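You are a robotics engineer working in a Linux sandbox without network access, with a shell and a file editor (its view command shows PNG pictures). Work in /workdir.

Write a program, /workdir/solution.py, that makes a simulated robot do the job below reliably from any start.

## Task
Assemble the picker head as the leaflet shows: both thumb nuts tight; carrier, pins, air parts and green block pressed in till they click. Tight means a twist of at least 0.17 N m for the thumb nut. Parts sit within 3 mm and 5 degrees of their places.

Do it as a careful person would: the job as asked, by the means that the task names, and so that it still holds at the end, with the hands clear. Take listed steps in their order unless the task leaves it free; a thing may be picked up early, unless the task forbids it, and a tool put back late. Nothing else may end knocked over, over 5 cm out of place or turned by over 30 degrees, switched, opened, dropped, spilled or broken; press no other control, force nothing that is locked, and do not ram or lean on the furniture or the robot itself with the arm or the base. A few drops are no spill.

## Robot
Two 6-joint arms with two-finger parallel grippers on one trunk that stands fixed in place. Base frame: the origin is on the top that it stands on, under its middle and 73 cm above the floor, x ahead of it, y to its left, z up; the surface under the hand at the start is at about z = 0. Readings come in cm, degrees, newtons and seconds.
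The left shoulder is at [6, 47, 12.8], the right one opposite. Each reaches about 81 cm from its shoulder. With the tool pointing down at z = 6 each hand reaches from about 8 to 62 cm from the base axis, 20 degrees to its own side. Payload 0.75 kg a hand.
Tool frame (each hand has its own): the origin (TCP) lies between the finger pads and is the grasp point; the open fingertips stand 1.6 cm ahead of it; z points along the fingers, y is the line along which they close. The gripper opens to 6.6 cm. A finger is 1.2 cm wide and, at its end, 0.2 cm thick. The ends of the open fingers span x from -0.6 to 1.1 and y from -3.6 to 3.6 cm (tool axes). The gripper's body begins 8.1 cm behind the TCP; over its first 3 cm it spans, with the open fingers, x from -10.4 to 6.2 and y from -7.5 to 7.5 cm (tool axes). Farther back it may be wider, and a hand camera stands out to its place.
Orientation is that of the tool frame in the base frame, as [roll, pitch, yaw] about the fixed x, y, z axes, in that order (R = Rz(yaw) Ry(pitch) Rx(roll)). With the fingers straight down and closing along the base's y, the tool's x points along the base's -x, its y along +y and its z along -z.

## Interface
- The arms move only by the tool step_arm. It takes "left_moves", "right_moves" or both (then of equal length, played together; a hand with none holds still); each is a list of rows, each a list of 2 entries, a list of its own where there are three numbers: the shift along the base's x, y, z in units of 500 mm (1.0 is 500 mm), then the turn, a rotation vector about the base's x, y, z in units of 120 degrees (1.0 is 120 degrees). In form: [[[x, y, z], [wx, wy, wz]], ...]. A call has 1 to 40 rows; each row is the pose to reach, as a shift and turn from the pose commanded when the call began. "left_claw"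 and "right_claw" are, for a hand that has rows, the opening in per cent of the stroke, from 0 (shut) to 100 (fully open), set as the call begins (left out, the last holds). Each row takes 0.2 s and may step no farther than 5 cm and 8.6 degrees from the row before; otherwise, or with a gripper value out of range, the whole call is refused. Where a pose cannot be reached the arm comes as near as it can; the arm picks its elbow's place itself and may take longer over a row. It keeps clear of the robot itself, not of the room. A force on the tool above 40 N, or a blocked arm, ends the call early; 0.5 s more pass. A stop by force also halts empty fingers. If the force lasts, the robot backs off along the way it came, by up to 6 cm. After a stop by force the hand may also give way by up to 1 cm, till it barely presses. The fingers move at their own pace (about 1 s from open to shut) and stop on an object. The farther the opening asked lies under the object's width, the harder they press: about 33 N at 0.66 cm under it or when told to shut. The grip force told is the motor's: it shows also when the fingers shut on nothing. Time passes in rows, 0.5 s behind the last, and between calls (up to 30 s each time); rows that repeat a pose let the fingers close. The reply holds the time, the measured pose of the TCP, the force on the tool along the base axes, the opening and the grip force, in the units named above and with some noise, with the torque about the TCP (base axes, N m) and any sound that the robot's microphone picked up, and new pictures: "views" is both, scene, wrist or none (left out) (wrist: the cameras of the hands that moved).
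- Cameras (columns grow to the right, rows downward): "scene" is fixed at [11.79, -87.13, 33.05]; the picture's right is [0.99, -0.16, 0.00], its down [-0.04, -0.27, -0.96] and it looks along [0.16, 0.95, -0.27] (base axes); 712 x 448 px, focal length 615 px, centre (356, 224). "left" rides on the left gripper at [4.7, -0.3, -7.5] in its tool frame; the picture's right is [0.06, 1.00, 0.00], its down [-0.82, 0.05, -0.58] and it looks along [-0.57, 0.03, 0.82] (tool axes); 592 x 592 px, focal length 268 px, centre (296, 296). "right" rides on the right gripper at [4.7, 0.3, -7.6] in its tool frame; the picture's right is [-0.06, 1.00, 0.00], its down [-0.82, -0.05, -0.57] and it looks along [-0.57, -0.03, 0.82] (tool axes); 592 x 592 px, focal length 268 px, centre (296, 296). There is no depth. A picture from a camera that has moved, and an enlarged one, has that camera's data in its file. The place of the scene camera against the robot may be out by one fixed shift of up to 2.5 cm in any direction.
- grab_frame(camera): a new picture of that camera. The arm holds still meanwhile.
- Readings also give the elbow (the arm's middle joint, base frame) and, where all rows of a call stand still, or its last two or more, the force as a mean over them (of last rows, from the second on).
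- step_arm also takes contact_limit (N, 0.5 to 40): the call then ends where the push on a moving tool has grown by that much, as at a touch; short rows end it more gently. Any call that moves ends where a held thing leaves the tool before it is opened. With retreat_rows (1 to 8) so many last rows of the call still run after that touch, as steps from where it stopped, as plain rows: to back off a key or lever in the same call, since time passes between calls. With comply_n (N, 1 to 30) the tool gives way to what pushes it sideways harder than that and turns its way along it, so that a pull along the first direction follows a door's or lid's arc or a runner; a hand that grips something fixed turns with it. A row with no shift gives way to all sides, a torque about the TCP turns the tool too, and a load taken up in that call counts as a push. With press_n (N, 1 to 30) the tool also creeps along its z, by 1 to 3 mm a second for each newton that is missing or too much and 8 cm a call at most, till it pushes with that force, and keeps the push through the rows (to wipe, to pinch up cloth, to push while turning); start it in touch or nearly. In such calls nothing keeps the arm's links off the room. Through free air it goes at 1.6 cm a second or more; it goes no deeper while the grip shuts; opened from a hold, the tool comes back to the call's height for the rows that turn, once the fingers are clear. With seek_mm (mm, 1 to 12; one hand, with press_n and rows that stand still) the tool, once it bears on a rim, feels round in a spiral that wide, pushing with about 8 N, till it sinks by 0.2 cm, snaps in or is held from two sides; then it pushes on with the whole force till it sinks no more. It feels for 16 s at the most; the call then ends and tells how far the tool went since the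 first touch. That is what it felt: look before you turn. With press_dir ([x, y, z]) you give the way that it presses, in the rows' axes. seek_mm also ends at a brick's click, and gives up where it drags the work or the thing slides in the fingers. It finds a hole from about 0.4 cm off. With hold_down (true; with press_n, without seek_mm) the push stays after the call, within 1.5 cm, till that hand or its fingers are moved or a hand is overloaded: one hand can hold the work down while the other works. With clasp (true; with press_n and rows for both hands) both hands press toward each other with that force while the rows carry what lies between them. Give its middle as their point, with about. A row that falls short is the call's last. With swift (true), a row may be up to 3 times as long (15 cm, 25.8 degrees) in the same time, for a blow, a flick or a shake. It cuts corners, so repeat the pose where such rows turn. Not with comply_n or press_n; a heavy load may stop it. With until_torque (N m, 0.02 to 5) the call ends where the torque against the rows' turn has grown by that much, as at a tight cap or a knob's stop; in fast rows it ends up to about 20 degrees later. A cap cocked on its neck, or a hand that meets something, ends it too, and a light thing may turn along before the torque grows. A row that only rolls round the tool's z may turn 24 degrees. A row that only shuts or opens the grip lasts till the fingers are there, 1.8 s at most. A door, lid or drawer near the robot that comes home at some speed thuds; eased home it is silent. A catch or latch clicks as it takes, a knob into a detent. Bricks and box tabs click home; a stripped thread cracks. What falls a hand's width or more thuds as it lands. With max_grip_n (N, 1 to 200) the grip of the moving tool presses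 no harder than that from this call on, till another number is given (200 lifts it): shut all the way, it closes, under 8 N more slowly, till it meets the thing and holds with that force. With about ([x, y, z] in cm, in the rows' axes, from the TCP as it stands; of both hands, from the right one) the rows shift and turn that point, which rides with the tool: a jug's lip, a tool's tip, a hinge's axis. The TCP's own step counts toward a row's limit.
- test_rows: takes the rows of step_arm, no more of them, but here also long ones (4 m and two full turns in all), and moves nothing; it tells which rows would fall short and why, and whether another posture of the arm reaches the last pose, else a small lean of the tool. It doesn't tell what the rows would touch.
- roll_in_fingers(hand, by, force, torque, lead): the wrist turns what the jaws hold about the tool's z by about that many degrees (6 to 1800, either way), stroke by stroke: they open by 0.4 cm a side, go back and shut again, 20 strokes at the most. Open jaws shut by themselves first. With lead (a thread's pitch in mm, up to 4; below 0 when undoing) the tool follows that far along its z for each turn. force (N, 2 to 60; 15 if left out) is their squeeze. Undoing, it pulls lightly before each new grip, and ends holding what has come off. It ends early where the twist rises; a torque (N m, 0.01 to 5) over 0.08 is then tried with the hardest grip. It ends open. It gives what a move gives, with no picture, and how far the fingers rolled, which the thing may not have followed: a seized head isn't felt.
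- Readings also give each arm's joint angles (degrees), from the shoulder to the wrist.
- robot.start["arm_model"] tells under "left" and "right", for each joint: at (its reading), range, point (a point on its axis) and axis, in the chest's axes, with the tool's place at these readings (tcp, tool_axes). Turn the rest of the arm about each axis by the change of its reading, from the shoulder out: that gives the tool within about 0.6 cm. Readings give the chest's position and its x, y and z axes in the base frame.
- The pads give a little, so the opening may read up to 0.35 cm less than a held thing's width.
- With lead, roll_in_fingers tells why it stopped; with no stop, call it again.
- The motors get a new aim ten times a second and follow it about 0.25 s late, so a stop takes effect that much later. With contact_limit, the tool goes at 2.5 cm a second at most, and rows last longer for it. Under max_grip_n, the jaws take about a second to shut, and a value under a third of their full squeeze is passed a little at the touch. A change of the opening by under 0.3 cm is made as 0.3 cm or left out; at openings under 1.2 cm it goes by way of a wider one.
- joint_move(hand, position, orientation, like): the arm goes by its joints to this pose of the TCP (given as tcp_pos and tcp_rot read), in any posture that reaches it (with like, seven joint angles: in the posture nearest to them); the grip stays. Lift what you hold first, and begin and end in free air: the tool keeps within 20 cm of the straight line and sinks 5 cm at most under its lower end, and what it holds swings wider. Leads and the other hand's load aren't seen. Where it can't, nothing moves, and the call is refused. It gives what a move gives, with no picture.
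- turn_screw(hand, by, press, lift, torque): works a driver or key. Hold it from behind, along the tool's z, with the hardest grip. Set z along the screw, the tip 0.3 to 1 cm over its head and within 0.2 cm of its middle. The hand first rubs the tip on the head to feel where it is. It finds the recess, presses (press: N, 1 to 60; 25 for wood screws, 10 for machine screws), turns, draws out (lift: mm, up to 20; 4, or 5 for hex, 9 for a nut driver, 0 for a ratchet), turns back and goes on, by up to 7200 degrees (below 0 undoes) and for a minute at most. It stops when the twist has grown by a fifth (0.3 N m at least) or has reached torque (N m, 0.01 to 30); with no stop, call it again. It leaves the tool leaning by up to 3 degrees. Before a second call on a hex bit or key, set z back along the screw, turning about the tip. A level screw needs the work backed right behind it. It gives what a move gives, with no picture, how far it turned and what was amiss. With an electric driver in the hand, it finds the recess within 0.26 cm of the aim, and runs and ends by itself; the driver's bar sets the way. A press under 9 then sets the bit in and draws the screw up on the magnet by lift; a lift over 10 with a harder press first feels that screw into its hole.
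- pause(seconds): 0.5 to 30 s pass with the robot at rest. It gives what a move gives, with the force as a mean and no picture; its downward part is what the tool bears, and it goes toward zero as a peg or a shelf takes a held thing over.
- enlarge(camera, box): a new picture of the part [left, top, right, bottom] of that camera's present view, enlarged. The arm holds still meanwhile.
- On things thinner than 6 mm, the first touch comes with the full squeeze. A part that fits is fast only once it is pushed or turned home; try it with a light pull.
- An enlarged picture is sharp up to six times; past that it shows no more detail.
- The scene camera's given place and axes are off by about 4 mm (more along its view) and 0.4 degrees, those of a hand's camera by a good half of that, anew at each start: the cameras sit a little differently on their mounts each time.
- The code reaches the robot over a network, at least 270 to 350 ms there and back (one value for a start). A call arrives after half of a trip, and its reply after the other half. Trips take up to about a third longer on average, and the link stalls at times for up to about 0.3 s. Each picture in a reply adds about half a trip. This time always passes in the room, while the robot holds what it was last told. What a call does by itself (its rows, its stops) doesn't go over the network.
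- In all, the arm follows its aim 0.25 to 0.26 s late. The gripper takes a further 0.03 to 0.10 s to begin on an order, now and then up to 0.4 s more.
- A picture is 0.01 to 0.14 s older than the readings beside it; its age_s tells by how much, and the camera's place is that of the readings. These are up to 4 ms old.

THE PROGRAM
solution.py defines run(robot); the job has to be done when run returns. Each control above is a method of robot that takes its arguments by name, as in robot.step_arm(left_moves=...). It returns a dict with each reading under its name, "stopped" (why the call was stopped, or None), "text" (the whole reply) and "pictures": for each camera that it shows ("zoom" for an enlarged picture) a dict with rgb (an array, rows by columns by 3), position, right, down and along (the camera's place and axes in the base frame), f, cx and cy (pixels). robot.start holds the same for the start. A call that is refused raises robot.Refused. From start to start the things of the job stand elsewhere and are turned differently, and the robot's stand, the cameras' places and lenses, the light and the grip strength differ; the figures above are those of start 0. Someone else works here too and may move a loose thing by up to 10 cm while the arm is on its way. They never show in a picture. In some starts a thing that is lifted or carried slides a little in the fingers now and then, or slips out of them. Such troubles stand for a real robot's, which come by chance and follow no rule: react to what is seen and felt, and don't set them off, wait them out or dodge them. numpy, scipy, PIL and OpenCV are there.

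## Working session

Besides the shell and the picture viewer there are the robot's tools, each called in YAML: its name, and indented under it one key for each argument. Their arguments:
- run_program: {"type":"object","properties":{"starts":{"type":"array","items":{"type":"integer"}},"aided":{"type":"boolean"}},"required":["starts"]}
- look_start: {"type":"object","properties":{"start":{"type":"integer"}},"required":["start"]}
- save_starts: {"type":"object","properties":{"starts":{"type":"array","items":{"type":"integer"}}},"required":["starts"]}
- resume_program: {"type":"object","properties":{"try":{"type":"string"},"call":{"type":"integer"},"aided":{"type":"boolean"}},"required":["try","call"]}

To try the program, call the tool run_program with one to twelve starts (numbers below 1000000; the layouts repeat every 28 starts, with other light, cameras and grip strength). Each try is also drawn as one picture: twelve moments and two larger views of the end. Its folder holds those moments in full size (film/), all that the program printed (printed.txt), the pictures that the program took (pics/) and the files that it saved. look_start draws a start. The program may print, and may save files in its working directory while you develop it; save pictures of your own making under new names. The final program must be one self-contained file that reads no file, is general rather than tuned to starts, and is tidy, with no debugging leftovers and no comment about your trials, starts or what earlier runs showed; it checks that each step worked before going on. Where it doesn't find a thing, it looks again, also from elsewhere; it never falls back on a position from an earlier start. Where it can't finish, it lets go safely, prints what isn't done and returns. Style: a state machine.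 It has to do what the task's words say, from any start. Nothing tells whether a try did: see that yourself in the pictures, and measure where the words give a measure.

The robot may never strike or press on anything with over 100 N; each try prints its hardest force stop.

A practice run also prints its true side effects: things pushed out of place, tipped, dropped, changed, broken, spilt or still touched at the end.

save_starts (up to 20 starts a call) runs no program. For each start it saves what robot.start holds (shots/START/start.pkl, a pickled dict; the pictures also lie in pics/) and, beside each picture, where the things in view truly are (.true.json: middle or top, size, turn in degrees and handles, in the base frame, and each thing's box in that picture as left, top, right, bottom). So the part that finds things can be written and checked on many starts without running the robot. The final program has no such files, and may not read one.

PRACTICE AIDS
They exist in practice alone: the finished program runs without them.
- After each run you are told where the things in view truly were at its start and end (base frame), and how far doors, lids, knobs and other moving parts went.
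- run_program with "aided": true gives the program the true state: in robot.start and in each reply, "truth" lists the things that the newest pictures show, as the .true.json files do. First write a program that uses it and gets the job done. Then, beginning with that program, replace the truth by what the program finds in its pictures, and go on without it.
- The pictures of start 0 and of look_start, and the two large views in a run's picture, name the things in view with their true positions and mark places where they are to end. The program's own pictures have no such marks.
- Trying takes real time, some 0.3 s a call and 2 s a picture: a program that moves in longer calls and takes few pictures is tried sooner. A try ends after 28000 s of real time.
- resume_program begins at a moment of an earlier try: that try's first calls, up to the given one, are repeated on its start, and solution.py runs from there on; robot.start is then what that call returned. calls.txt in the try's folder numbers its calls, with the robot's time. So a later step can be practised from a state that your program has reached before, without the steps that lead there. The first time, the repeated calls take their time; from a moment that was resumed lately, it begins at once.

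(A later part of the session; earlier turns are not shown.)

```bash
cd /workdir && ls && wc -l src/* dev/* && cat src/a_geometry.py
```

```text
dev
pics
runs
shots
solution.py
src
start0
t.py
     253 src/a_geometry.py
     266 src/b_vision.py
     128 src/c_models.py
     230 src/d_arm.py
      65 dev/ba.py
      78 dev/base0.py
      52 dev/benchP.pkl
      50 dev/benchP2.pkl
      57 dev/benchP3.pkl
      76 dev/fing.py
      25 dev/fr1.py
      27 dev/fr2.py
      30 dev/geo1.py
      33 dev/geo2.py
      20 dev/geo3.py
      52 dev/geo4.py
    6025 dev/kin.pkl
       8 dev/kin1.py
      23 dev/kin2.py
      50 dev/kin3.py
      13 dev/mont.py
      74 dev/parts0.py
      18 dev/parts1.py
  262451 dev/partviews.pkl
      17 dev/plot.py
      13 dev/recs.py
       9 dev/rect.py
      18 dev/tools.py
  270161 total
import math

import cv2
import numpy as np
from scipy.linalg import block_diag
from scipy.spatial import ConvexHull
from scipy.spatial.transform import Rotation

EX, EY, EZ = np.eye(3)


# ----------------------------------------------------------------------------
# Geometry. Lengths are in cm and poses are 4 x 4 matrices.
# ----------------------------------------------------------------------------

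def unit(v):
    v = np.asarray(v, float)
    return v / np.maximum(np.linalg.norm(v, axis=-1, keepdims=True), 1e-12)


def norm(v):
    return float(np.linalg.norm(v))


def cross(a, b):
    return np.array([a[1] * b[2] - a[2] * b[1], a[2] * b[0] - a[0] * b[2], a[0] * b[1] - a[1] * b[0]])


def skew(v):
    return np.array([[0, -v[2], v[1]], [v[2], 0, -v[0]], [-v[1], v[0], 0]])


def rot(w):
    """Rotation matrix of a rotation vector in radians."""
    angle = norm(w)
    if angle < 1e-12:
        return np.eye(3)
    k = skew(np.asarray(w) / angle)
    return np.eye(3) + math.sin(angle) * k + (1 - math.cos(angle)) * k @ k


def rotvec(r):
    return Rotation.from_matrix(r[:3, :3]).as_rotvec()


def turn(axis, degrees):
    return rot(np.asarray(axis, float) * math.radians(degrees))


def angle_between(a, b):
    return math.degrees(math.acos(np.clip(unit(a) @ unit(b), -1, 1)))


def swing(a, b):
    """The shortest rotation that takes direction a to direction b."""
    axis = cross(a, b)
    if norm(axis) < 1e-9:
        axis = cross(a, EX if abs(a[0]) < 0.9 else EY)
    return turn(unit(axis), angle_between(a, b))


def pose(p=(0, 0, 0), r=None):
    t = np.eye(4)
    t[:3, 3] = p
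    if r is not None:
        t[:3, :3] = r
    return t


def inv(t):
    return pose(-t[:3, :3].T @ t[:3, 3], t[:3, :3].T)


def apply(t, points):
    return np.asarray(points, float) @ t[:3, :3].T + t[:3, 3]


def shifted(t, shift):
    return pose(t[:3, 3] + shift, t[:3, :3])


def twisted(t, twist, centre):
    """Pose t after a shift twist[:3] and a turn twist[3:] about centre."""
    r = rot(twist[3:])
    return pose(centre + twist[:3] + r @ (t[:3, 3] - centre), r @ t[:3, :3])


def twist_between(a, b):
    """The twist about a's origin that takes pose a to pose b."""
    return np.r_[b[:3, 3] - a[:3, 3], rotvec(b[:3, :3] @ a[:3, :3].T)]


def blend(a, b, share):
    return twisted(a, twist_between(a, b) * share, a[:3, 3])


def spread(cm, degrees):
    """Covariance of a twist from its standard deviations."""
    return np.diag(np.r_[np.ones(3) * cm, np.radians(np.ones(3) * degrees)] ** 2)


def circle(radius, sides=32):
    a = np.arange(sides) * 2 * np.pi / sides
    return radius * np.c_[np.cos(a), np.sin(a)]


def oblong(sx, sy, corner):
    """Outline of a rectangle with rounded corners."""
    points = []
    for k, (u, v) in enumerate(((1, 1), (-1, 1), (-1, -1), (1, -1))):
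        for a in np.radians(90 * k + np.linspace(0, 90, 5)):
            points.append((u * (sx / 2 - corner) + corner * np.cos(a), v * (sy / 2 - corner) + corner * np.sin(a)))
    return np.array(points)


class Solid:
    """A convex body, as the planes that bound it."""

    def __init__(self, normals, offsets, corners):
        self.normals, self.offsets, self.corners = normals, offsets, corners
        self.centre = (corners.min(0) + corners.max(0)) / 2
        self.radius = np.linalg.norm(corners - self.centre, axis=1).max()

    @staticmethod
    def around(corners):
        corners = np.asarray(corners, float)
        planes = np.unique(ConvexHull(corners).equations.round(5), axis=0)
        return Solid(planes[:, :3], -planes[:, 3], corners)

    @staticmethod
    def box(x, y, z):
        return Solid.around([(a, b, c) for a in x for b in y for c in z])

    def moved(self, t):
        normals = self.normals @ t[:3, :3].T
        return Solid(normals, self.offsets + normals @ t[:3, 3], apply(t, self.corners))

    def gap(self, points):
        """How far each point is outside (never more than the true distance)."""
        return (points @ self.normals.T - self.offsets).max(-1)

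    def hides(self, points, eye, margin):
        """Which points cannot be seen from eye, were the body grown by margin."""
        hidden = np.zeros(len(points), bool)
        ray, to_centre = points - eye, self.centre - eye
        share = np.clip(ray @ to_centre / (ray * ray).sum(1), 0, 1)
        near = np.linalg.norm(ray * share[:, None] - to_centre, axis=1) < self.radius + 2 * max(margin, 0)
        if near.any():
            a = points[near] @ self.normals.T - self.offsets - margin
            b = self.normals @ eye - self.offsets - margin
            t = a / np.where(np.abs(a - b) < 1e-9, 1e-9, a - b)
            enter, leave = np.where(a > 0, t, 0).max(1), np.where(b > 0, t, 1).min(1)
            hidden[near] = (enter < leave) & ~((a > 0) & (b > 0)).any(1)
        return hidden


class Shape:
    """A rigid thing as cameras see it: points on its edges, coloured points on its faces, convex solids.

    A row of edges holds: place, direction, the normals of both faces, crease, weight, depth below the surface
    and colour class. A row of skin holds: place, normal and colour class.
    """

    def __init__(self, step):
        self.step = step
        self.edges = np.zeros((0, 16))
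        self.skin = np.zeros((0, 7))
        self.solids = []

    def line(self, a, b, n1, n2, crease=1, weight=1.0, sunk=0.0, colour=-1):
        """An edge between faces with normals n1 and n2; one that is no crease shows only as an outline."""
        count = self.pieces(norm(b - a))
        points = a + np.outer((np.arange(count) + 0.5) / count, b - a)
        weight *= min(1.0, norm(b - a) / count / self.step)
        rest = np.tile(np.r_[unit(b - a), n1, n2, crease, weight, sunk, colour], (count, 1))
        self.edges = np.vstack([self.edges, np.c_[points, rest]])

    def pieces(self, length):
        return max(1, round(length / self.step))

    def mark(self, outline, z, at=(0, 0), up=1, weight=1.0):
        """An outline drawn on a level face that looks up or (up=-1) down."""
        points = np.c_[outline + at, np.full(len(outline), z)]
        for a, b in zip(points, np.roll(points, -1, 0)):
            self.line(a, b, up * EZ, up * EZ, 1, weight)
        return self

    def hole(self, outline, mouth, z, chamfer, at=(0, 0), up=1, weight=1.0):
        """A hole in a level face, with a chamfer from the outline mouth down to its own outline."""
        self.mark(mouth, z, at, up, 0.5 * weight)
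        points = np.c_[outline + at, np.full(len(outline), z - up * chamfer)]
        for a, b in zip(points, np.roll(points, -1, 0)):
            wall = cross(EZ, unit(b - a))
            self.line(a, b, unit(wall + up * EZ), wall, 1, 0.5 * weight, up * chamfer)
        return self

    def bore(self, radius, z, chamfer, **options):
        return self.hole(circle(radius, 24), circle(radius + chamfer, 24), z, chamfer, **options)

    def paint(self, points, normal, colour):
        points = np.atleast_2d(points)
        normals = np.broadcast_to(normal, points.shape)
        self.skin = np.vstack([self.skin, np.c_[points, normals, np.full(len(points), colour)]])
        return self

    def cap(self, outline, z, shares, colour, up=1):
        """Colours a level face, at the given shares of its outline."""
        for share in shares:
            self.paint(np.c_[outline * share, np.full(len(outline), z)], up * EZ, colour)
        return self

    def loft(self, rings, at=(0, 0), colour=-1, creases=None, weight=1.0):
        """A convex body through outlines at rising heights; creases lists the rings that show as edges."""
        v = np.array([np.c_[outline + at, np.full(len(outline), z)] for z, outline in rings])
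        ahead = np.roll(v, -1, 1)
        normals = unit(np.cross(ahead[:-1] - v[:-1], v[1:] - v[:-1]))
        sides = v.shape[1]
        for i in range(len(v)):
            for j in range(sides):
                below = normals[i - 1, j] if i else -EZ
                above = normals[i, j] if i < len(normals) else EZ
                self.line(v[i, j], ahead[i, j], below, above, creases is None or i in creases, weight, 0, colour)
                if i < len(normals):
                    sharp = normals[i, j - 1] @ above < 0.8
                    self.line(v[i, j], v[i + 1, j], normals[i, j - 1], above, sharp, weight, 0, colour)
                    if colour >= 0 and v[i + 1, j, 2] - v[i, j, 2] > 0.3:
                        self._paint_side(v[i, j], ahead[i, j], v[i + 1, j] - v[i, j], above, colour)
        self.solids.append(Solid.around(v[:, ::2 if sides > 24 else 1].reshape(-1, 3)))
        return self

    def _paint_side(self, a, b, rise, normal, colour):
        spacing = 4 * self.step
        across, up = max(1, int(norm(b - a) / spacing)), max(1, int(norm(rise) / spacing))
        self.paint([a + (b - a) * (i + 0.5) / across + rise * (k + 0.5) / up
                    for i in range(across) for k in range(up)], normal, colour)

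    def lathe(self, profile, at=(0, 0), sides=32, **options):
        return self.loft([(z, circle(r, sides)) for z, r in profile], at, **options)

    def block(self, sx, sy, z0, z1, corner, chamfers=(0, 0), at=(0, 0), **options):
        """A box with rounded upright edges, chamfered below and above."""
        low, high = chamfers
        rings = ([(z0, low)] if low else []) + [(z0 + low, 0), (z1 - high, 0)] + ([(z1, high)] if high else [])
        outlines = [(z, oblong(sx - 2 * cut, sy - 2 * cut, max(corner - cut, 0.04))) for z, cut in rings]
        return self.loft(outlines, at, **options)

    def centred(self):
        """Moves the origin from the foot up to half the height."""
        half = max(s.corners[:, 2].max() for s in self.solids) / 2
        self.edges[:, 2] -= half
        self.skin[:, 2] -= half
        self.solids = [s.moved(pose((0, 0, -half))) for s in self.solids]
        return self
```

```bash
cd /workdir && cat src/b_vision.py
```

```text
# ----------------------------------------------------------------------------
# Vision: shapes are fitted to the edges in pictures.
# ----------------------------------------------------------------------------

BLUE, GREEN, RED, WARM, DARK, GREY = range(6)


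def ramp(x, low, high):
    return np.clip((x - low) / (high - low), 0, 1)


def colour_shares(rgb):
    """How much each pixel is of each colour class, from 0 to 1."""
    r, g, b = np.moveaxis(np.log(rgb + 12), -1, 0)
    blue = ramp(b - r, 0.7, 1.1) * ramp(b - g, 0.35, 0.6)
    green = ramp(g - r, 0.4, 0.75) * ramp(g - b, 0.15, 0.35)
    red = ramp(r - g, 0.45, 0.8) * ramp(r - g - (g - b), 0.2, 0.5)
    warm = ramp(g - b, 0.17, 0.42) * ramp(r - g, -0.15, 0) * (1 - red)
    dark = ramp(rgb.max(-1), 110, 60)
    grey = ramp(2 * g - r - b, 0.25, 0.1) * (1 - np.maximum(np.maximum(blue, red), warm))
    return np.stack([blue, green, red, warm, dark, grey]).astype(np.float32)


class View:
    """A picture, the pose of its camera, and the solids (in the camera's frame) that ride in front of it."""

    def __init__(self, picture, t=None, blinds=()):
        self.rgb = np.ascontiguousarray(picture["rgb"][..., :3])
        self.f, self.centre = picture["f"], np.array([picture["cx"], picture["cy"]]) - 0.5
        self.size = np.array(self.rgb.shape[1::-1])
        self.pose = View.given_pose(picture) if t is None else t
        self.blinds = list(blinds)
        self.smooth = cv2.GaussianBlur(self.rgb.astype(np.float32), (0, 0), 0.7)
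        self._maps = {}

    @staticmethod
    def given_pose(picture):
        axes = np.array([picture["right"], picture["down"], picture["along"]], float).T
        return pose(picture["position"], Rotation.from_matrix(axes).as_matrix())

    def project(self, points):
        local = apply(inv(self.pose), points)
        return local[..., :2] / np.maximum(local[..., 2:], 0.5) * self.f + self.centre

    def rays(self, pixels):
        flat = (np.asarray(pixels, float) - self.centre) / self.f
        return unit(np.concatenate([flat, np.ones_like(flat[..., :1])], -1) @ self.pose[:3, :3].T)

    def on_level(self, pixels, z):
        rays, eye = self.rays(pixels), self.pose[:3, 3]
        return eye + rays * (z - eye[2]) / np.minimum(rays[..., 2:], -1e-3)

    def shows(self, points, blockers=(), border=3):
        """Which points lie in the picture with nothing known in front of them."""
        local = apply(inv(self.pose), points)
        pixels = self.project(points)
        seen = (local[:, 2] > 2) & ((pixels > border) & (pixels < self.size - 1 - border)).all(1)
        for solid in self.blinds:
            seen[seen] = ~solid.hides(local[seen], np.zeros(3), 0.06)
        for solid in blockers:
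            seen[seen] = ~solid.hides(points[seen], self.pose[:3, 3], 0.05)
        return seen

    def sample(self, pixels):
        pixels = np.asarray(pixels, np.float32)
        grid = pixels.reshape(len(pixels), -1, 2)
        values = cv2.remap(self.smooth, grid, None, cv2.INTER_LINEAR, borderMode=cv2.BORDER_REPLICATE)
        return values.reshape(pixels.shape[:-1] + (3,))

    def maps(self, shrink):
        """Of the shrunken picture: nearness to a sharp edge in each of eight directions, then the colour shares."""
        if shrink not in self._maps:
            small = cv2.resize(self.smooth, None, fx=1 / shrink, fy=1 / shrink, interpolation=cv2.INTER_AREA)
            level = cv2.GaussianBlur(small.mean(2), (0, 0), 1.5) + 25
            sharp = small - cv2.GaussianBlur(small, (0, 0), 2.0)
            gx, gy = cv2.Sobel(sharp, -1, 1, 0) / 8, cv2.Sobel(sharp, -1, 0, 1) / 8
            xx, xy, yy = [cv2.GaussianBlur(m.mean(2), (0, 0), 0.6) for m in (gx * gx, gx * gy, gy * gy)]
            power = np.hypot(xx - yy, 2 * xy) / level ** 2
            strength, heading = power / (power + 0.018 ** 2), np.arctan2(2 * xy, xx - yy)
            maps = []
            for k in range(8):
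                response = strength * np.maximum(np.cos(heading - k * np.pi / 4), 0) ** 3
                maps.append(cv2.GaussianBlur(cv2.dilate(response, np.ones((2, 2))), (0, 0), 0.9))
            self._maps[shrink] = np.uint8(255 * np.concatenate([maps, colour_shares(small)]))
        return self._maps[shrink]


def outline_of(shape, t, view, blockers=(), most=400):
    """The shape's visible edge points at pose t: places, pixels, normals in the picture, weights, hues.

    A row of hues holds the colour class beside the edge and whether the edge is on the silhouette.
    """
    eye = apply(inv(t), view.pose[:3, 3])
    edges = shape.edges
    sight = eye - edges[:, :3]
    front1, front2 = (sight * edges[:, 6:9]).sum(1) > 0, (sight * edges[:, 9:12]).sum(1) > 0
    edges = np.c_[edges, front1 != front2][(front1 != front2) | (front1 & (edges[:, 12] > 0))]
    pixels = view.project(apply(t, edges[:, :3]))
    edges = edges[((pixels > 0) & (pixels < view.size)).all(1)]
    if len(edges) > 1.5 * most:
        total = np.cumsum(edges[:, 13])
        edges = edges[np.unique(np.searchsorted(total, (np.arange(1.5 * most) + 0.5) * total[-1] / (1.5 * most + 1)))]
        edges[:, 13] = 1
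    edges = edges[view.shows(apply(t, edges[:, :3]), blockers)]
    for solid in shape.solids:
        edges = edges[~solid.hides(edges[:, :3] + np.outer(edges[:, 14], EZ), eye, -0.03)]
    points = apply(t, edges[:, :3])
    pixels = view.project(points)
    along = view.project(points + 0.01 * edges[:, 3:6] @ t[:3, :3].T) - pixels
    full = 0.01 * view.f / np.linalg.norm(points - view.pose[:3, 3], axis=1)
    weights = edges[:, 13] * np.minimum(np.linalg.norm(along, axis=1) / full, 1)
    return points, pixels, unit(along)[:, ::-1] * (1, -1), weights, edges[:, 15:].astype(int)


def edge_marks(view, pixels, normals, hues, reach, count=4):
    """Offsets and strengths (0 to 1) of the sharpest edges across each of the given points."""
    offsets = np.arange(-reach - 3, reach + 4)
    across = pixels[:, None] + normals[:, None] * offsets[:, None]
    along = (normals[:, ::-1] * (1, -1))[:, None]
    strip = sum(view.sample(across + k * along) for k in (-1.5, 0, 1.5)) / 3
    slope = np.linalg.norm(strip[:, 2:] - strip[:, :-2], axis=2) / 2
    level = strip[:, 3:-3].mean(2) + 25
    before, here, after = slope[:, 1:-3], slope[:, 2:-2], slope[:, 3:-1]
    wide = cv2.blur(slope, (13, 1))[:, 2:-2]
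    contrast = np.maximum(here - 0.6 * wide, 0) / level
    strength = contrast ** 2 / (contrast ** 2 + 0.03 ** 2) * ((here >= before) & (here > after))
    hued = (hues[:, 0] >= 0) & (hues[:, 0] < DARK)
    if hued.any():
        share = colour_shares(strip[hued])[hues[hued, 0], np.arange(hued.sum())]
        more, less = np.maximum(share[:, :-6], share[:, 6:]), np.minimum(share[:, :-6], share[:, 6:])
        fitting = ramp(more - 0.5 * less * hues[hued, 1:], 0, 0.8)
        strength[hued] *= 1 - 0.8 * share.max(1, keepdims=True) * (1 - fitting)
    places = offsets[3:-3] + 0.5 * (before - after) / np.minimum(before - 2 * here + after, -1e-6)
    best = np.argsort(-strength, 1)[:, :count]
    return np.take_along_axis(places, best, 1), np.take_along_axis(strength, best, 1)


class Fit:
    """A fitted pose, its information matrix, and the share of the outline that met an edge."""

    def __init__(self, t, information, score, count):
        self.pose, self.information, self.score, self.count = t, information, score, count


def fit_shape(shape, t, views, covariance, blockers=(), blur=(4.0, 2.0, 1.2), prior=None, centre=None, most=400):
    """Fits the pose to the views' edges. blur: the slack (pixels) of each round; covariance: of the prior pose."""
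    prior = t if prior is None else prior
    centre = prior[:3, 3] if centre is None else centre
    stiffness = np.linalg.inv(covariance)
    information, score, count = np.zeros((6, 6)), 0.0, 0.0
    for slack in blur:
        rows = []
        for view in views:
            points, pixels, normals, weights, hues = outline_of(shape, t, view, blockers, most)
            if len(points) < 4:
                continue
            local = apply(inv(view.pose), points)
            gradient = np.c_[normals, -(normals * local[:, :2]).sum(1) / local[:, 2]] * view.f / local[:, 2:]
            gradient = gradient @ view.pose[:3, :3].T
            rows.append((np.c_[gradient, np.cross(points - centre, gradient)], weights,
                         *edge_marks(view, pixels, normals, hues, int(2.5 * slack + 2))))
        if not rows:
            return Fit(t, np.zeros((6, 6)), 0.0, 0.0)
        jacobian, weights, places, strengths = (np.concatenate(r) for r in zip(*rows))
        change = t @ inv(prior)
        drift = np.r_[apply(change, centre) - centre, rotvec(change)]
        step, count = np.zeros(6), weights.sum()
        trust = min(1.0, 60 / count)
        for width in slack * np.array([1.0, 1.0, 0.85, 0.85, 0.7, 0.7]):
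            misses = places - (jacobian @ step)[:, None]
            likely = strengths * np.exp(-0.5 * (misses / width) ** 2)
            likely /= likely.sum(1, keepdims=True) + 0.15
            pull = weights * trust / width ** 2
            information = jacobian.T @ (jacobian * (pull * likely.sum(1))[:, None])
            step += np.linalg.solve(information + stiffness,
                                    jacobian.T @ (pull * (likely * misses).sum(1)) - stiffness @ (drift + step))
        misses = places - (jacobian @ step)[:, None]
        score = weights @ (strengths * np.exp(-0.5 * (misses / max(slack, 1.5)) ** 2)).max(1) / count
        t = twisted(t, step, centre)
    return Fit(t, information, score, count)


def skin_of(shape, t, view, blockers=(), most=150):
    """The pixels and colour classes of the shape's visible coloured points."""
    eye = apply(inv(t), view.pose[:3, 3])
    skin = shape.skin[(unit(eye - shape.skin[:, :3]) * shape.skin[:, 3:6]).sum(1) > 0.3]
    skin = skin[::len(skin) // most + 1]
    skin = skin[view.shows(apply(t, skin[:, :3]), blockers)]
    for solid in shape.solids:
        skin = skin[~solid.hides(skin[:, :3], eye, -0.06)]
    return view.project(apply(t, skin[:, :3])), skin[:, 6].astype(int)


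def silhouette(shape, t, view):
    mask = np.zeros(view.size[::-1], np.uint8)
    for solid in shape.solids:
        corners = np.clip(view.project(apply(t, solid.corners)), -5000, 5000)
        cv2.fillConvexPoly(mask, cv2.convexHull(np.int32(corners * 8)), 1, shift=3)
    return mask


def colour_match(shape, t, views, hue, blockers=()):
    """The share of the shape that has its own colours, and the share of its surroundings that has its hue."""
    inside, outside = [], []
    for view in views:
        pixels, colours = skin_of(shape, t, view, blockers)
        if len(pixels) < 4:
            continue
        inside.append(colour_shares(view.sample(pixels))[colours, np.arange(len(colours))].mean())
        if hue < DARK:
            gap = cv2.distanceTransform(1 - silhouette(shape, t, view), cv2.DIST_L2, 3)
            per_cm = view.f / norm(t[:3, 3] - view.pose[:3, 3])
            rim = np.argwhere((gap > 1.5 + 0.05 * per_cm) & (gap < 2.5 + 0.3 * per_cm))[:, ::-1]
            if len(rim):
                outside.append(colour_shares(view.sample(rim[::len(rim) // 400 + 1]))[hue].mean())
    return float(np.mean(inside or [0])), float(np.mean(outside or [0]))


def slide_scores(shape, t, view, reach, shrink, colour_weight=0.0, blockers=(), most=90):
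    """How well the shape matches when slid by up to reach shrunken pixels each way, from 0 to 1."""
    _, pixels, normals, weights, _ = outline_of(shape, t, view, blockers, most)
    layers = np.rint(np.arctan2(normals[:, 1], normals[:, 0]) * 8 / np.pi).astype(int) % 8
    weights = (1 - colour_weight) * weights / (weights.sum() + 3)
    if colour_weight:
        spots, colours = skin_of(shape, t, view, blockers, 40)
        pixels, layers = np.r_[pixels, spots], np.r_[layers, 8 + colours]
        weights = np.r_[weights, np.full(len(spots), colour_weight / (len(spots) + 1))]
    side = 2 * reach + 1
    if not len(pixels):
        return np.zeros((side, side), np.float32)
    maps = view.maps(shrink)
    cells = np.rint((pixels + 0.5) / shrink - 0.5).astype(int) - reach
    low, high = cells.min(0), cells.max(0) + side
    window = np.full((len(maps), *(high - low)[::-1]), 30, np.uint8)
    a, b = np.maximum(low, 0), np.minimum(high, maps.shape[:0:-1])
    window[:, a[1] - low[1]:b[1] - low[1], a[0] - low[0]:b[0] - low[0]] = maps[:, a[1]:b[1], a[0]:b[0]]
    patches = np.lib.stride_tricks.sliding_window_view(window, (side, side), (1, 2))
    u, v = (cells - low).T
    return np.einsum("i,ijk->jk", np.float32(weights / 255), patches[layers, v, u])


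def best_slide(scores, shrink, slack):
    """The best score and its slide in pixels; slides of slack pixels lose a tenth."""
    steps = (np.arange(len(scores)) - len(scores) // 2) * shrink
    scores = scores * (1 - 0.1 * (steps[:, None] ** 2 + steps ** 2) / slack ** 2)
    v, u = np.unravel_index(scores.argmax(), scores.shape)
    return float(scores[v, u]), np.array([steps[u], steps[v]], float)


def match_on_level(shape, t, views, radius, colour_weight, blockers=(), grain=0.13):
    """The best score and pose of the shape when shifted level by up to radius along x and y."""
    steps = np.arange(-radius, radius + 0.01, grain)
    shifts = np.stack([*np.meshgrid(steps, steps), np.zeros((len(steps),) * 2)], -1)
    total = np.zeros(shifts.shape[:2], np.float32)
    for view in views:
        middle = view.project(t[:3, 3])
        slides = view.project(t[:3, 3] + shifts) - middle
        per_cm = view.f / max(apply(inv(view.pose), t[:3, 3])[2], 3)
        shrink = min((1, 2, 3, 4, 6, 8), key=lambda s: abs(math.log(s / (0.8 * grain * per_cm))))
        reach = min(int(np.abs(slides).max() / shrink) + 1, 120)
        scores = slide_scores(shape, t, view, reach, shrink, colour_weight, blockers)
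        scores = cv2.remap(scores, np.float32(slides / shrink + reach), None, cv2.INTER_LINEAR)
        total += 0.5 * (scores + cv2.dilate(scores, np.ones((5, 5))))
    best = np.unravel_index(total.argmax(), total.shape)
    return float(total[best]) / len(views), shifted(t, shifts[best])
```

```bash
cd /workdir && cat src/c_models.py
```

```text
# ----------------------------------------------------------------------------
# Drawings of the fixture, the parts and the gripper. The bench frame has its
# origin on the table under the flange's middle; a part's origin is its middle.
# ----------------------------------------------------------------------------

MAT_TOP, FLANGE_TOP, STUD_TOP = 0.8, 2.6, 10.1
MAT_MIDDLE, MAT_SIZE = np.array([-3.5, 0.0]), np.array([26.8, 61.8])
STUD_Y = 4.5
PORT = (-3.6, 7.8)
POCKET = (2.6, 8.2)
PIN_SPACING = 1.25
FINGERTIP = np.array([0.33, 0.0, 1.6])


def bench_shape():
    s = Shape(0.25)
    s.block(*MAT_SIZE, 0, MAT_TOP + 0.03, 0.4, at=MAT_MIDDLE)
    s.mark(oblong(25.95, 61.0, 0.4), MAT_TOP + 0.05, MAT_MIDDLE)
    s.block(11.14, 19.92, MAT_TOP + 0.05, FLANGE_TOP, 0.45)
    for side in (1, -1):
        stud = [(FLANGE_TOP, 0.3), (STUD_TOP - 0.1, 0.3), (STUD_TOP, 0.2)]
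        s.lathe(stud, at=(0, side * STUD_Y), sides=16, creases=[2])
        port = (PORT[0], side * PORT[1])
        s.mark(circle(1.3), FLANGE_TOP, port, weight=2).mark(circle(0.915), FLANGE_TOP, port, weight=2)
        s.mark(circle(0.54), FLANGE_TOP, port, weight=2)
    s.hole(oblong(3.1, 2.5, 0.1), oblong(3.4, 2.8, 0.25), FLANGE_TOP, 0.15, POCKET, weight=2)
    s.hole(oblong(2.66, 1.06, 0.1), oblong(2.9, 1.3, 0.22), FLANGE_TOP, 0.12, (POCKET[0], -POCKET[1]), weight=2)
    s.block(4.0, 13.15, MAT_TOP + 0.05, 2.17, 0.25, at=(-2.0, -21.5))
    s.mark(circle(0.48), 2.17, (-2.0, -16.5)).mark(circle(0.48), 2.17, (-2.0, -21.0))
    s.mark(oblong(3.0, 1.28, 0.1), 2.17, (-2.0, -26.0))
    return s.block(2.6, 12.4, MAT_TOP + 0.05, 2.17, 0.25, at=(6.0, -21.5))


def air_part_foot(hex_colour):
    s = Shape(0.08).lathe([(0, 0.27), (0.13, 0.395), (0.92, 0.395)], sides=24, colour=WARM, creases=[0])
    return s.lathe([(0.92, 0.79), (1.6, 0.79)], sides=6, colour=hex_colour)


def fitting_shape():
    s = air_part_foot(GREY).lathe([(1.6, 0.68), (3.19, 0.68)], colour=BLUE, creases=[])
    s.lathe([(3.19, 0.73), (3.46, 0.73), (3.5, 0.69)], colour=BLUE, creases=[0, 2])
    return s.mark(circle(0.35), 3.5).cap(circle(0.55, 8), 3.5, [1], BLUE)


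def silencer_shape():
    s = air_part_foot(WARM).lathe([(1.6, 0.645), (3.24, 0.645), (3.6, 0.38)], colour=WARM, creases=[])
    return s.cap(circle(0.3, 8), 3.6, [1], WARM)


def terminal_shape():
    s = Shape(0.1).block(2.6, 1.0, 0, 0.9, 0.15, (0.12, 0), colour=GREEN, creases=[1])
    s.block(3.0, 1.5, 0.9, 3.05, 0.2, (0, 0.08), colour=GREEN, creases=[0, 1])
    return s.cap(oblong(2.6, 1.1, 0.3), 3.05, [1], GREEN)


def reader_shape():
    s = Shape(0.12).block(3.0, 2.4, 0, 3.1, 0.2, (0.16, 0), colour=DARK)
    s.block(3.0, 2.4, 3.1, 5.05, 0.2, (0, 0.1), colour=WARM, creases=[1]).cap(oblong(2.5, 2.0, 0.4), 5.05, [1], WARM)
    return s.lathe([(5.05, 0.74), (5.2, 0.74)]).mark(circle(0.5), 5.2)


def spring_shape():
    s = Shape(0.1).lathe([(0, 1.0), (0.12, 1.11), (2.08, 1.11), (2.2, 1.0)], colour=RED, creases=[])
    s.mark(circle(0.83), 2.08, weight=0.5).mark(circle(0.83), 0.12, up=-1, weight=0.5)
    return s.cap(circle(0.98), 2.2, [1], RED).cap(circle(0.98), 0, [1], RED, -1)


def piston_shape():
    s = Shape(0.1).lathe([(0, 1.03), (0.16, 1.19), (0.6, 1.19), (0.89, 1.19), (1.35, 1.19)], colour=WARM,
                         creases=[0, 2, 3, 4])
    s.cap(circle(0.9, 24), 1.35, [1], WARM).cap(circle(0.7, 12), 0, [1], WARM, -1)
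    return s.lathe([(1.35, 0.6), (5.27, 0.6), (5.4, 0.47)], colour=GREY, creases=[0, 2])


def nut_shape():
    s = Shape(0.1).lathe([(0, 0.6), (0.5, 0.6)], colour=WARM).lathe([(0.5, 1.21), (1.6, 1.21)], colour=WARM)
    s.bore(0.32, 1.6, 0.06).bore(0.32, 0, 0.06, up=-1)
    return s.cap(circle(1, 12), 1.6, [0.6, 1], WARM).cap(circle(1, 12), 0.5, [0.8, 1], WARM, -1)


def carrier_shape():
    s = Shape(0.12).lathe([(0, 1.0), (0.9, 1.0)]).block(4.4, 4.4, 0.9, 2.3, 0.65, colour=GREY)
    for x in (1, -1):
        for y in (1, -1):
            s.bore(0.31, 2.3, 0.1, at=(x * PIN_SPACING, y * PIN_SPACING), weight=2)
    return s.bore(0.6, 0, 0.1, up=-1).cap(circle(1, 8), 2.3, [0.4, 1], GREY)


def pin_shape():
    s = Shape(0.06).lathe([(0, 0.2), (0.1, 0.3), (0.9, 0.3)], sides=16, creases=[])
    s.lathe([(0.9, 0.55), (2.42, 0.55)], sides=24, colour=DARK)
    return s.lathe([(2.42, 0.15), (4.07, 0.15), (4.5, 0.05)], sides=16, creases=[])


def stack_shape(height, colour, top_bore=0.0, bottom_bore=0.0):
    """A part that goes over both studs."""
    s = Shape(0.2).block(5.2, 11.6, 0, height, 0.33, colour=colour)
    for z, up, bore in ((height, 1, top_bore), (0, -1, bottom_bore)):
        for side in (1, -1):
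            s.bore(0.37, z, 0.07, at=(0, side * STUD_Y), up=up, weight=2)
        if bore:
            s.bore(bore, z, 0.08, up=up, weight=2)
        s.cap(oblong(4.4, 10.0, 1.5), z, [0.7, 1], colour, up)
    return s


def finger_solids(opening):
    solids = []
    for side in (1, -1):
        wedge = [(x, y, 1.6) for x in (-0.16, 0.82) for y in (-0.02, 0.18)]
        wedge += [(x, y, -4.0) for x in (-2.23, 1.88) for y in (0.56, 2.85)]
        root = [(x, y, z) for x in (-2.5, 2.5) for y in (0.55, 3.3) for z in (-3.5, -8.1)]
        solids += [Solid.around((np.array(c) + (0, opening / 2, 0)) * (1, side, 1)) for c in (wedge, root)]
    return solids


def finger_outline(opening):
    """The fingers' edges as the hand's camera sees them."""
    s = Shape(0.08)
    far_tip, near_tip = np.array([-0.157, -0.02, 1.608]), np.array([0.816, -0.02, 1.608])
    lines = ((far_tip, np.array([-1.86, 0.463, -3.0])), (far_tip, near_tip),
             (near_tip + (0, 0.2, 0), np.array([0.816 + 0.48, 1.385, -0.93])))
    for side in (1, -1):
        for ends in lines:
            a, b = ((end + (0, opening / 2, 0)) * (1, side, 1) for end in ends)
            s.line(a + 0.04 * (b - a), b - 0.1 * (b - a), -EZ, -EZ, weight=1 if ends is not lines[1] else 3)
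    return s
```

```bash
cd /workdir && cat src/d_arm.py
```

```text
# ----------------------------------------------------------------------------
# An arm: its kinematics, their calibration against the bench, and its moves.
# ----------------------------------------------------------------------------

UPPER_ARM, ELBOW_BEND, FOREARM, HAND = math.hypot(5.95, 30.0), math.atan2(5.95, 30.0), 30.0, 19.98
LINKS = (((0, 0, 0), EZ), ((0, 0, 0), EY), ((5.95, 0, 30), EY), ((0, 0, 20), EZ), ((0, 0, 10), EY), ((0, 0, HAND), EZ))
LOWEST = np.radians([-170, -100, 20, -165, -101, -170])
HIGHEST = np.radians([170, 68, 173, 165, 122, 170])
STROKE = 6.6


def forward(q):
    """The tool's pose from the shoulder, and a point and the direction of each joint's axis."""
    p, r, points, axes = np.zeros(3), np.eye(3), [], []
    for angle, (link, axis) in zip(q, LINKS):
        p = p + r @ link
        r = r @ rot(axis * angle)
        points.append(p)
        axes.append(r @ axis)
    return pose(p, r), np.array(points), np.array(axes)


def inverse(t):
    """Joint angles for tool poses from the shoulder: [..., both wrist postures, 6], NaN where out of reach."""
    wrist = t[..., :3, 3] - HAND * t[..., :3, 2]
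    level = np.hypot(wrist[..., 0], wrist[..., 1])
    cosine = (level ** 2 + wrist[..., 2] ** 2 - UPPER_ARM ** 2 - FOREARM ** 2) / (2 * UPPER_ARM * FOREARM)
    bend = np.where(np.abs(cosine) < 1.002, np.arccos(np.clip(cosine, -1, 1)), np.nan)
    waist = np.arctan2(wrist[..., 1], wrist[..., 0])
    lean = np.arctan2(level, wrist[..., 2]) - np.arctan2(FOREARM * np.sin(bend), UPPER_ARM + FOREARM * np.cos(bend))
    c1, s1, c2, s2 = (f(a)[..., None] for a in (waist, lean + bend) for f in (np.cos, np.sin))
    out = c1 * t[..., 0, :3] + s1 * t[..., 1, :3]
    x, y, z = c2 * out - s2 * t[..., 2, :3], c1 * t[..., 1, :3] - s1 * t[..., 0, :3], s2 * out + c2 * t[..., 2, :3]
    postures = []
    for k in (1, -1):
        postures.append(np.stack([waist, lean - ELBOW_BEND, bend + ELBOW_BEND, np.arctan2(k * y[..., 2], k * x[..., 2]),
                                  k * np.arccos(np.clip(z[..., 2], -1, 1)), np.arctan2(k * z[..., 1], -k * z[..., 0])], -1))
    return np.stack(postures, -2)


def nearest(postures, q):
    return postures[np.argmin(np.abs(postures - q).sum(1))]


class Arm:
    """Joint angles q are as the motors read them; tool(q) and camera(q) are the true poses on the bench."""

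    OFFSETS, MOUNT, BASE, DRIFT = slice(0, 6), slice(6, 12), slice(12, 18), slice(18, 24)

    def __init__(self, robot, hand):
        self.robot, self.hand = robot, hand
        self.side = 1 if hand == "left" else -1
        self.shoulder = pose((6.0, 47.0 * self.side, 12.8))
        self.stand = np.eye(4)
        self.state = np.zeros(24)
        self.covariance = block_diag(np.diag(np.radians([1.5, 2, 2, 3, 2, 2]) ** 2), spread(0.25, 0.25),
                                     spread((3, 3, 0.4), (0.3, 0.3, 3)), spread(0.05, 0.12))
        self.laden = 0.0
        self.q = np.zeros(6)
        self.take(robot.start)
        self.aim = self.reading
        self.lag = np.radians([[-0.16, -1.2, -0.52, -0.17, -0.28, -0.19], [0.16, 0.6, 0.52, 0.17, 0.28, 0.19]])
        self.aim_age = 0
        self.claw = self.opening
        self.given_mount = inv(self.reading) @ View.given_pose(robot.start["pictures"][hand])

    # Readings and calibration

    def take(self, reply):
        """Takes over the readings of a reply."""
        hand = self.hand
        self.reading = pose(reply[hand + "_tcp_pos"],
                            Rotation.from_euler("xyz", reply[hand + "_tcp_rot"], degrees=True).as_matrix())
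        told = np.radians(reply[hand + "_joint angles"])[[0, 1, 3, 4, 5, 6]]
        told[[0, 3, 5]] *= -self.side
        before, self.q = self.q, self.angles_at(self.reading, told)
        self.opening = reply[hand + "_opening"]
        self.force = np.array(reply[hand + "_wrist_force"], float)
        self.torque = np.array(reply[hand + "_wrist_torque"], float)
        keep = math.exp(-norm((self.q - before) * (1, 1, 1, 0.5, 0.5, 0.3)) / 0.35)
        self.state[self.DRIFT] *= keep
        self.covariance[self.DRIFT] *= keep
        self.covariance[:, self.DRIFT] *= keep
        looseness = spread(0.05 + self.laden, 0.12 + 2 * self.laden)
        self.covariance[self.DRIFT, self.DRIFT] += (1 - keep ** 2) * looseness + 0.03 * looseness

    def angles_at(self, reading, q):
        """Joint angles near q that give this reading of the tool's pose."""
        for _ in range(2):
            t, points, axes = forward(q)
            jacobian = np.r_[np.cross(axes, t[:3, 3] - points).T / 20, axes.T]
            miss = twist_between(self.shoulder @ t, reading) / (20, 20, 20, 1, 1, 1)
            q = q + np.linalg.solve(jacobian.T @ jacobian + 0.01 * np.eye(6), jacobian.T @ miss)
        return q

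    def base(self):
        nominal = self.stand @ self.shoulder
        return twisted(nominal, self.state[self.BASE], nominal[:3, 3])

    def mount(self):
        return twisted(self.given_mount, self.state[self.MOUNT], self.given_mount[:3, 3])

    def tool(self, q=None):
        t = self.base() @ forward((self.q if q is None else q) + self.state[self.OFFSETS])[0]
        return twisted(t, self.state[self.DRIFT], t[:3, 3])

    def camera(self, q=None):
        return self.tool(q) @ self.mount()

    def sensitivity(self, q, centre):
        """How the camera shifts and turns about centre with each calibrated quantity."""
        base = self.base()
        t, points, axes = forward(q + self.state[self.OFFSETS])
        t, points, axes = base @ t, apply(base, points), axes @ base[:3, :3].T

        def about(point, frame):
            return np.block([[frame, skew(point - centre) @ frame], [np.zeros((3, 3)), frame]])

        return np.c_[np.r_[np.cross(axes, centre - points).T, axes.T],
                     about(apply(t, self.given_mount[:3, 3]), t[:3, :3]),
                     about(base[:3, 3], np.eye(3)), about(t[:3, 3], np.eye(3))]

    def learn(self, sensitivity, change, information):
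        """A Kalman step: a fit with this information has moved the camera by change from where it was expected."""
        link = self.covariance @ sensitivity.T
        expected = sensitivity @ link
        self.state += link @ np.linalg.solve(expected, change)
        self.covariance -= link @ information @ np.linalg.solve(np.eye(6) + expected @ information, link.T)
        self.covariance = (self.covariance + self.covariance.T) / 2

    def postures(self, t):
        """Joint angles that bring the tool to the true poses t, NaN where there are none."""
        t = np.array(t)
        t[..., :3, 3] -= self.state[self.DRIFT][:3]
        t[..., :3, :3] = rot(-self.state[self.DRIFT][3:]) @ t[..., :3, :3]
        q = inverse(inv(self.base()) @ t) - self.state[self.OFFSETS]
        return np.where(((q > LOWEST) & (q < HIGHEST)).all(-1, keepdims=True), q, np.nan)

    def posture(self, t, near=None):
        """The joint angles for pose t that are nearest to near, or None."""
        options = self.postures(t)
        options = options[np.isfinite(options).all(1)]
        return nearest(options, self.q if near is None else near) if len(options) else None

    # Moves

    def call(self, name, **arguments):
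        reply = getattr(self.robot, name)(**arguments)
        self.take(reply)
        return reply

    def send(self, aims, **options):
        """Plays commanded poses as the rows of one call."""
        rows = [twist_between(self.aim, aim) for aim in aims]
        rows = [[(row[:3] / 50).tolist(), (np.degrees(row[3:]) / 120).tolist()] for row in rows]
        reply = self.call("step_arm", **{self.hand + "_moves": rows}, **options)
        self.aim = aims[-1]
        if reply["stopped"] or "press_n" in options or "comply_n" in options:
            self.forget_aim()
        return reply

    def forget_aim(self):
        self.aim = self.shoulder @ forward(self.q + self.lag.mean(0))[0]
        self.aim_age = 0

    def follow(self, path, pace=3.5, rest=1, **options):
        """Moves through joint angles. Each joint's aim runs ahead of it by as much as its friction holds it back."""
        aims, q, heading = [self.aim], self.q, np.zeros(6)
        for goal in path:
            heading = np.sign(goal - q) * (np.abs(goal - q) > np.radians([0.02, 0.02, 0.03, 0.05, 0.05, 0.1]))
            ahead = self.lag.mean(0) + heading * (self.lag[1] - self.lag[0]) / 2
            ahead[2] = max(ahead[2], ELBOW_BEND + 0.06 - goal[2])
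            aim, q = self.shoulder @ forward(goal + ahead)[0], goal
            step = twist_between(aims[-1], aim)
            count = math.ceil(max(norm(step[:3]) / min(1.35 * pace + 1, 4.9), math.degrees(norm(step[3:])) / 8.4, 1e-3))
            aims += [blend(aims[-1], aim, (k + 1) / count) for k in range(count)]
        aims = aims[1:] + aims[-1:] * rest
        before = self.q
        for first in range(0, len(aims), 40):
            reply = self.send(aims[first:first + 40], **options)
            if reply["stopped"]:
                return reply
        return self._adapt_lag(reply, heading * (np.abs(self.q - before) > np.radians(0.08)), q)

    def _adapt_lag(self, reply, heading, goal):
        miss = np.clip((goal - self.q) * np.abs(heading), -0.03, 0.03)
        self.aim_age += 1
        self.lag += miss * max(0.25, 0.8 / self.aim_age)
        self.lag[:, 1] += 0.25 * miss[1] * (np.array([-1, 1]) == heading[1])
        middle = self.lag.mean(0)
        self.aim = self.aim @ inv(forward(self.q + middle)[0]) @ forward(self.q)[0]
        self.lag -= middle
        return reply

    def line(self, target, pace=3.5):
        """Joint angles along the straight line to a true pose, or None if it leaves the arm's reach."""
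        start = self.tool()
        step = twist_between(start, target)
        count = math.ceil(max(norm(step[:3]) / pace, math.degrees(norm(step[3:])) / 6, 1e-3))
        path = [self.q]
        for k in range(count):
            path.append(self.posture(blend(start, target, (k + 1) / count), path[-1]))
            if path[-1] is None or np.abs(path[-1] - path[-2]).max() > 1.0:
                return None
        return path[1:]

    def grip(self, opening, rows=1, **options):
        self.claw = opening
        return self.send([self.aim] * rows, **{self.hand + "_claw": float(np.clip(100 * opening / STROKE, 0, 100))},
                         **options)

    # Pictures

    def view(self, picture):
        q = self.angles_at(View.given_pose(picture) @ inv(self.given_mount), self.q)
        into_camera = inv(self.mount())
        view = View(picture, self.camera(q), [s.moved(into_camera) for s in finger_solids(self.opening)])
        view.q = q
        return view

    def shoot(self):
        return self.view(self.robot.grab_frame(camera=self.hand)["pictures"][self.hand])

    def zoom(self, whole, point, size):
        """An enlarged view, size cm wide, round a point in the whole view."""
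        half = np.clip(size / 2 * whole.f / max(apply(inv(whole.pose), point)[2], 3), 50, 250)
        middle = np.clip(whole.project(point), half, whole.size - half)
        box = [int(v) for v in (*(middle - half), *(middle - half + int(2 * half)))]
        return self.view(self.robot.enlarge(camera=self.hand, box=box)["pictures"]["zoom"])
```

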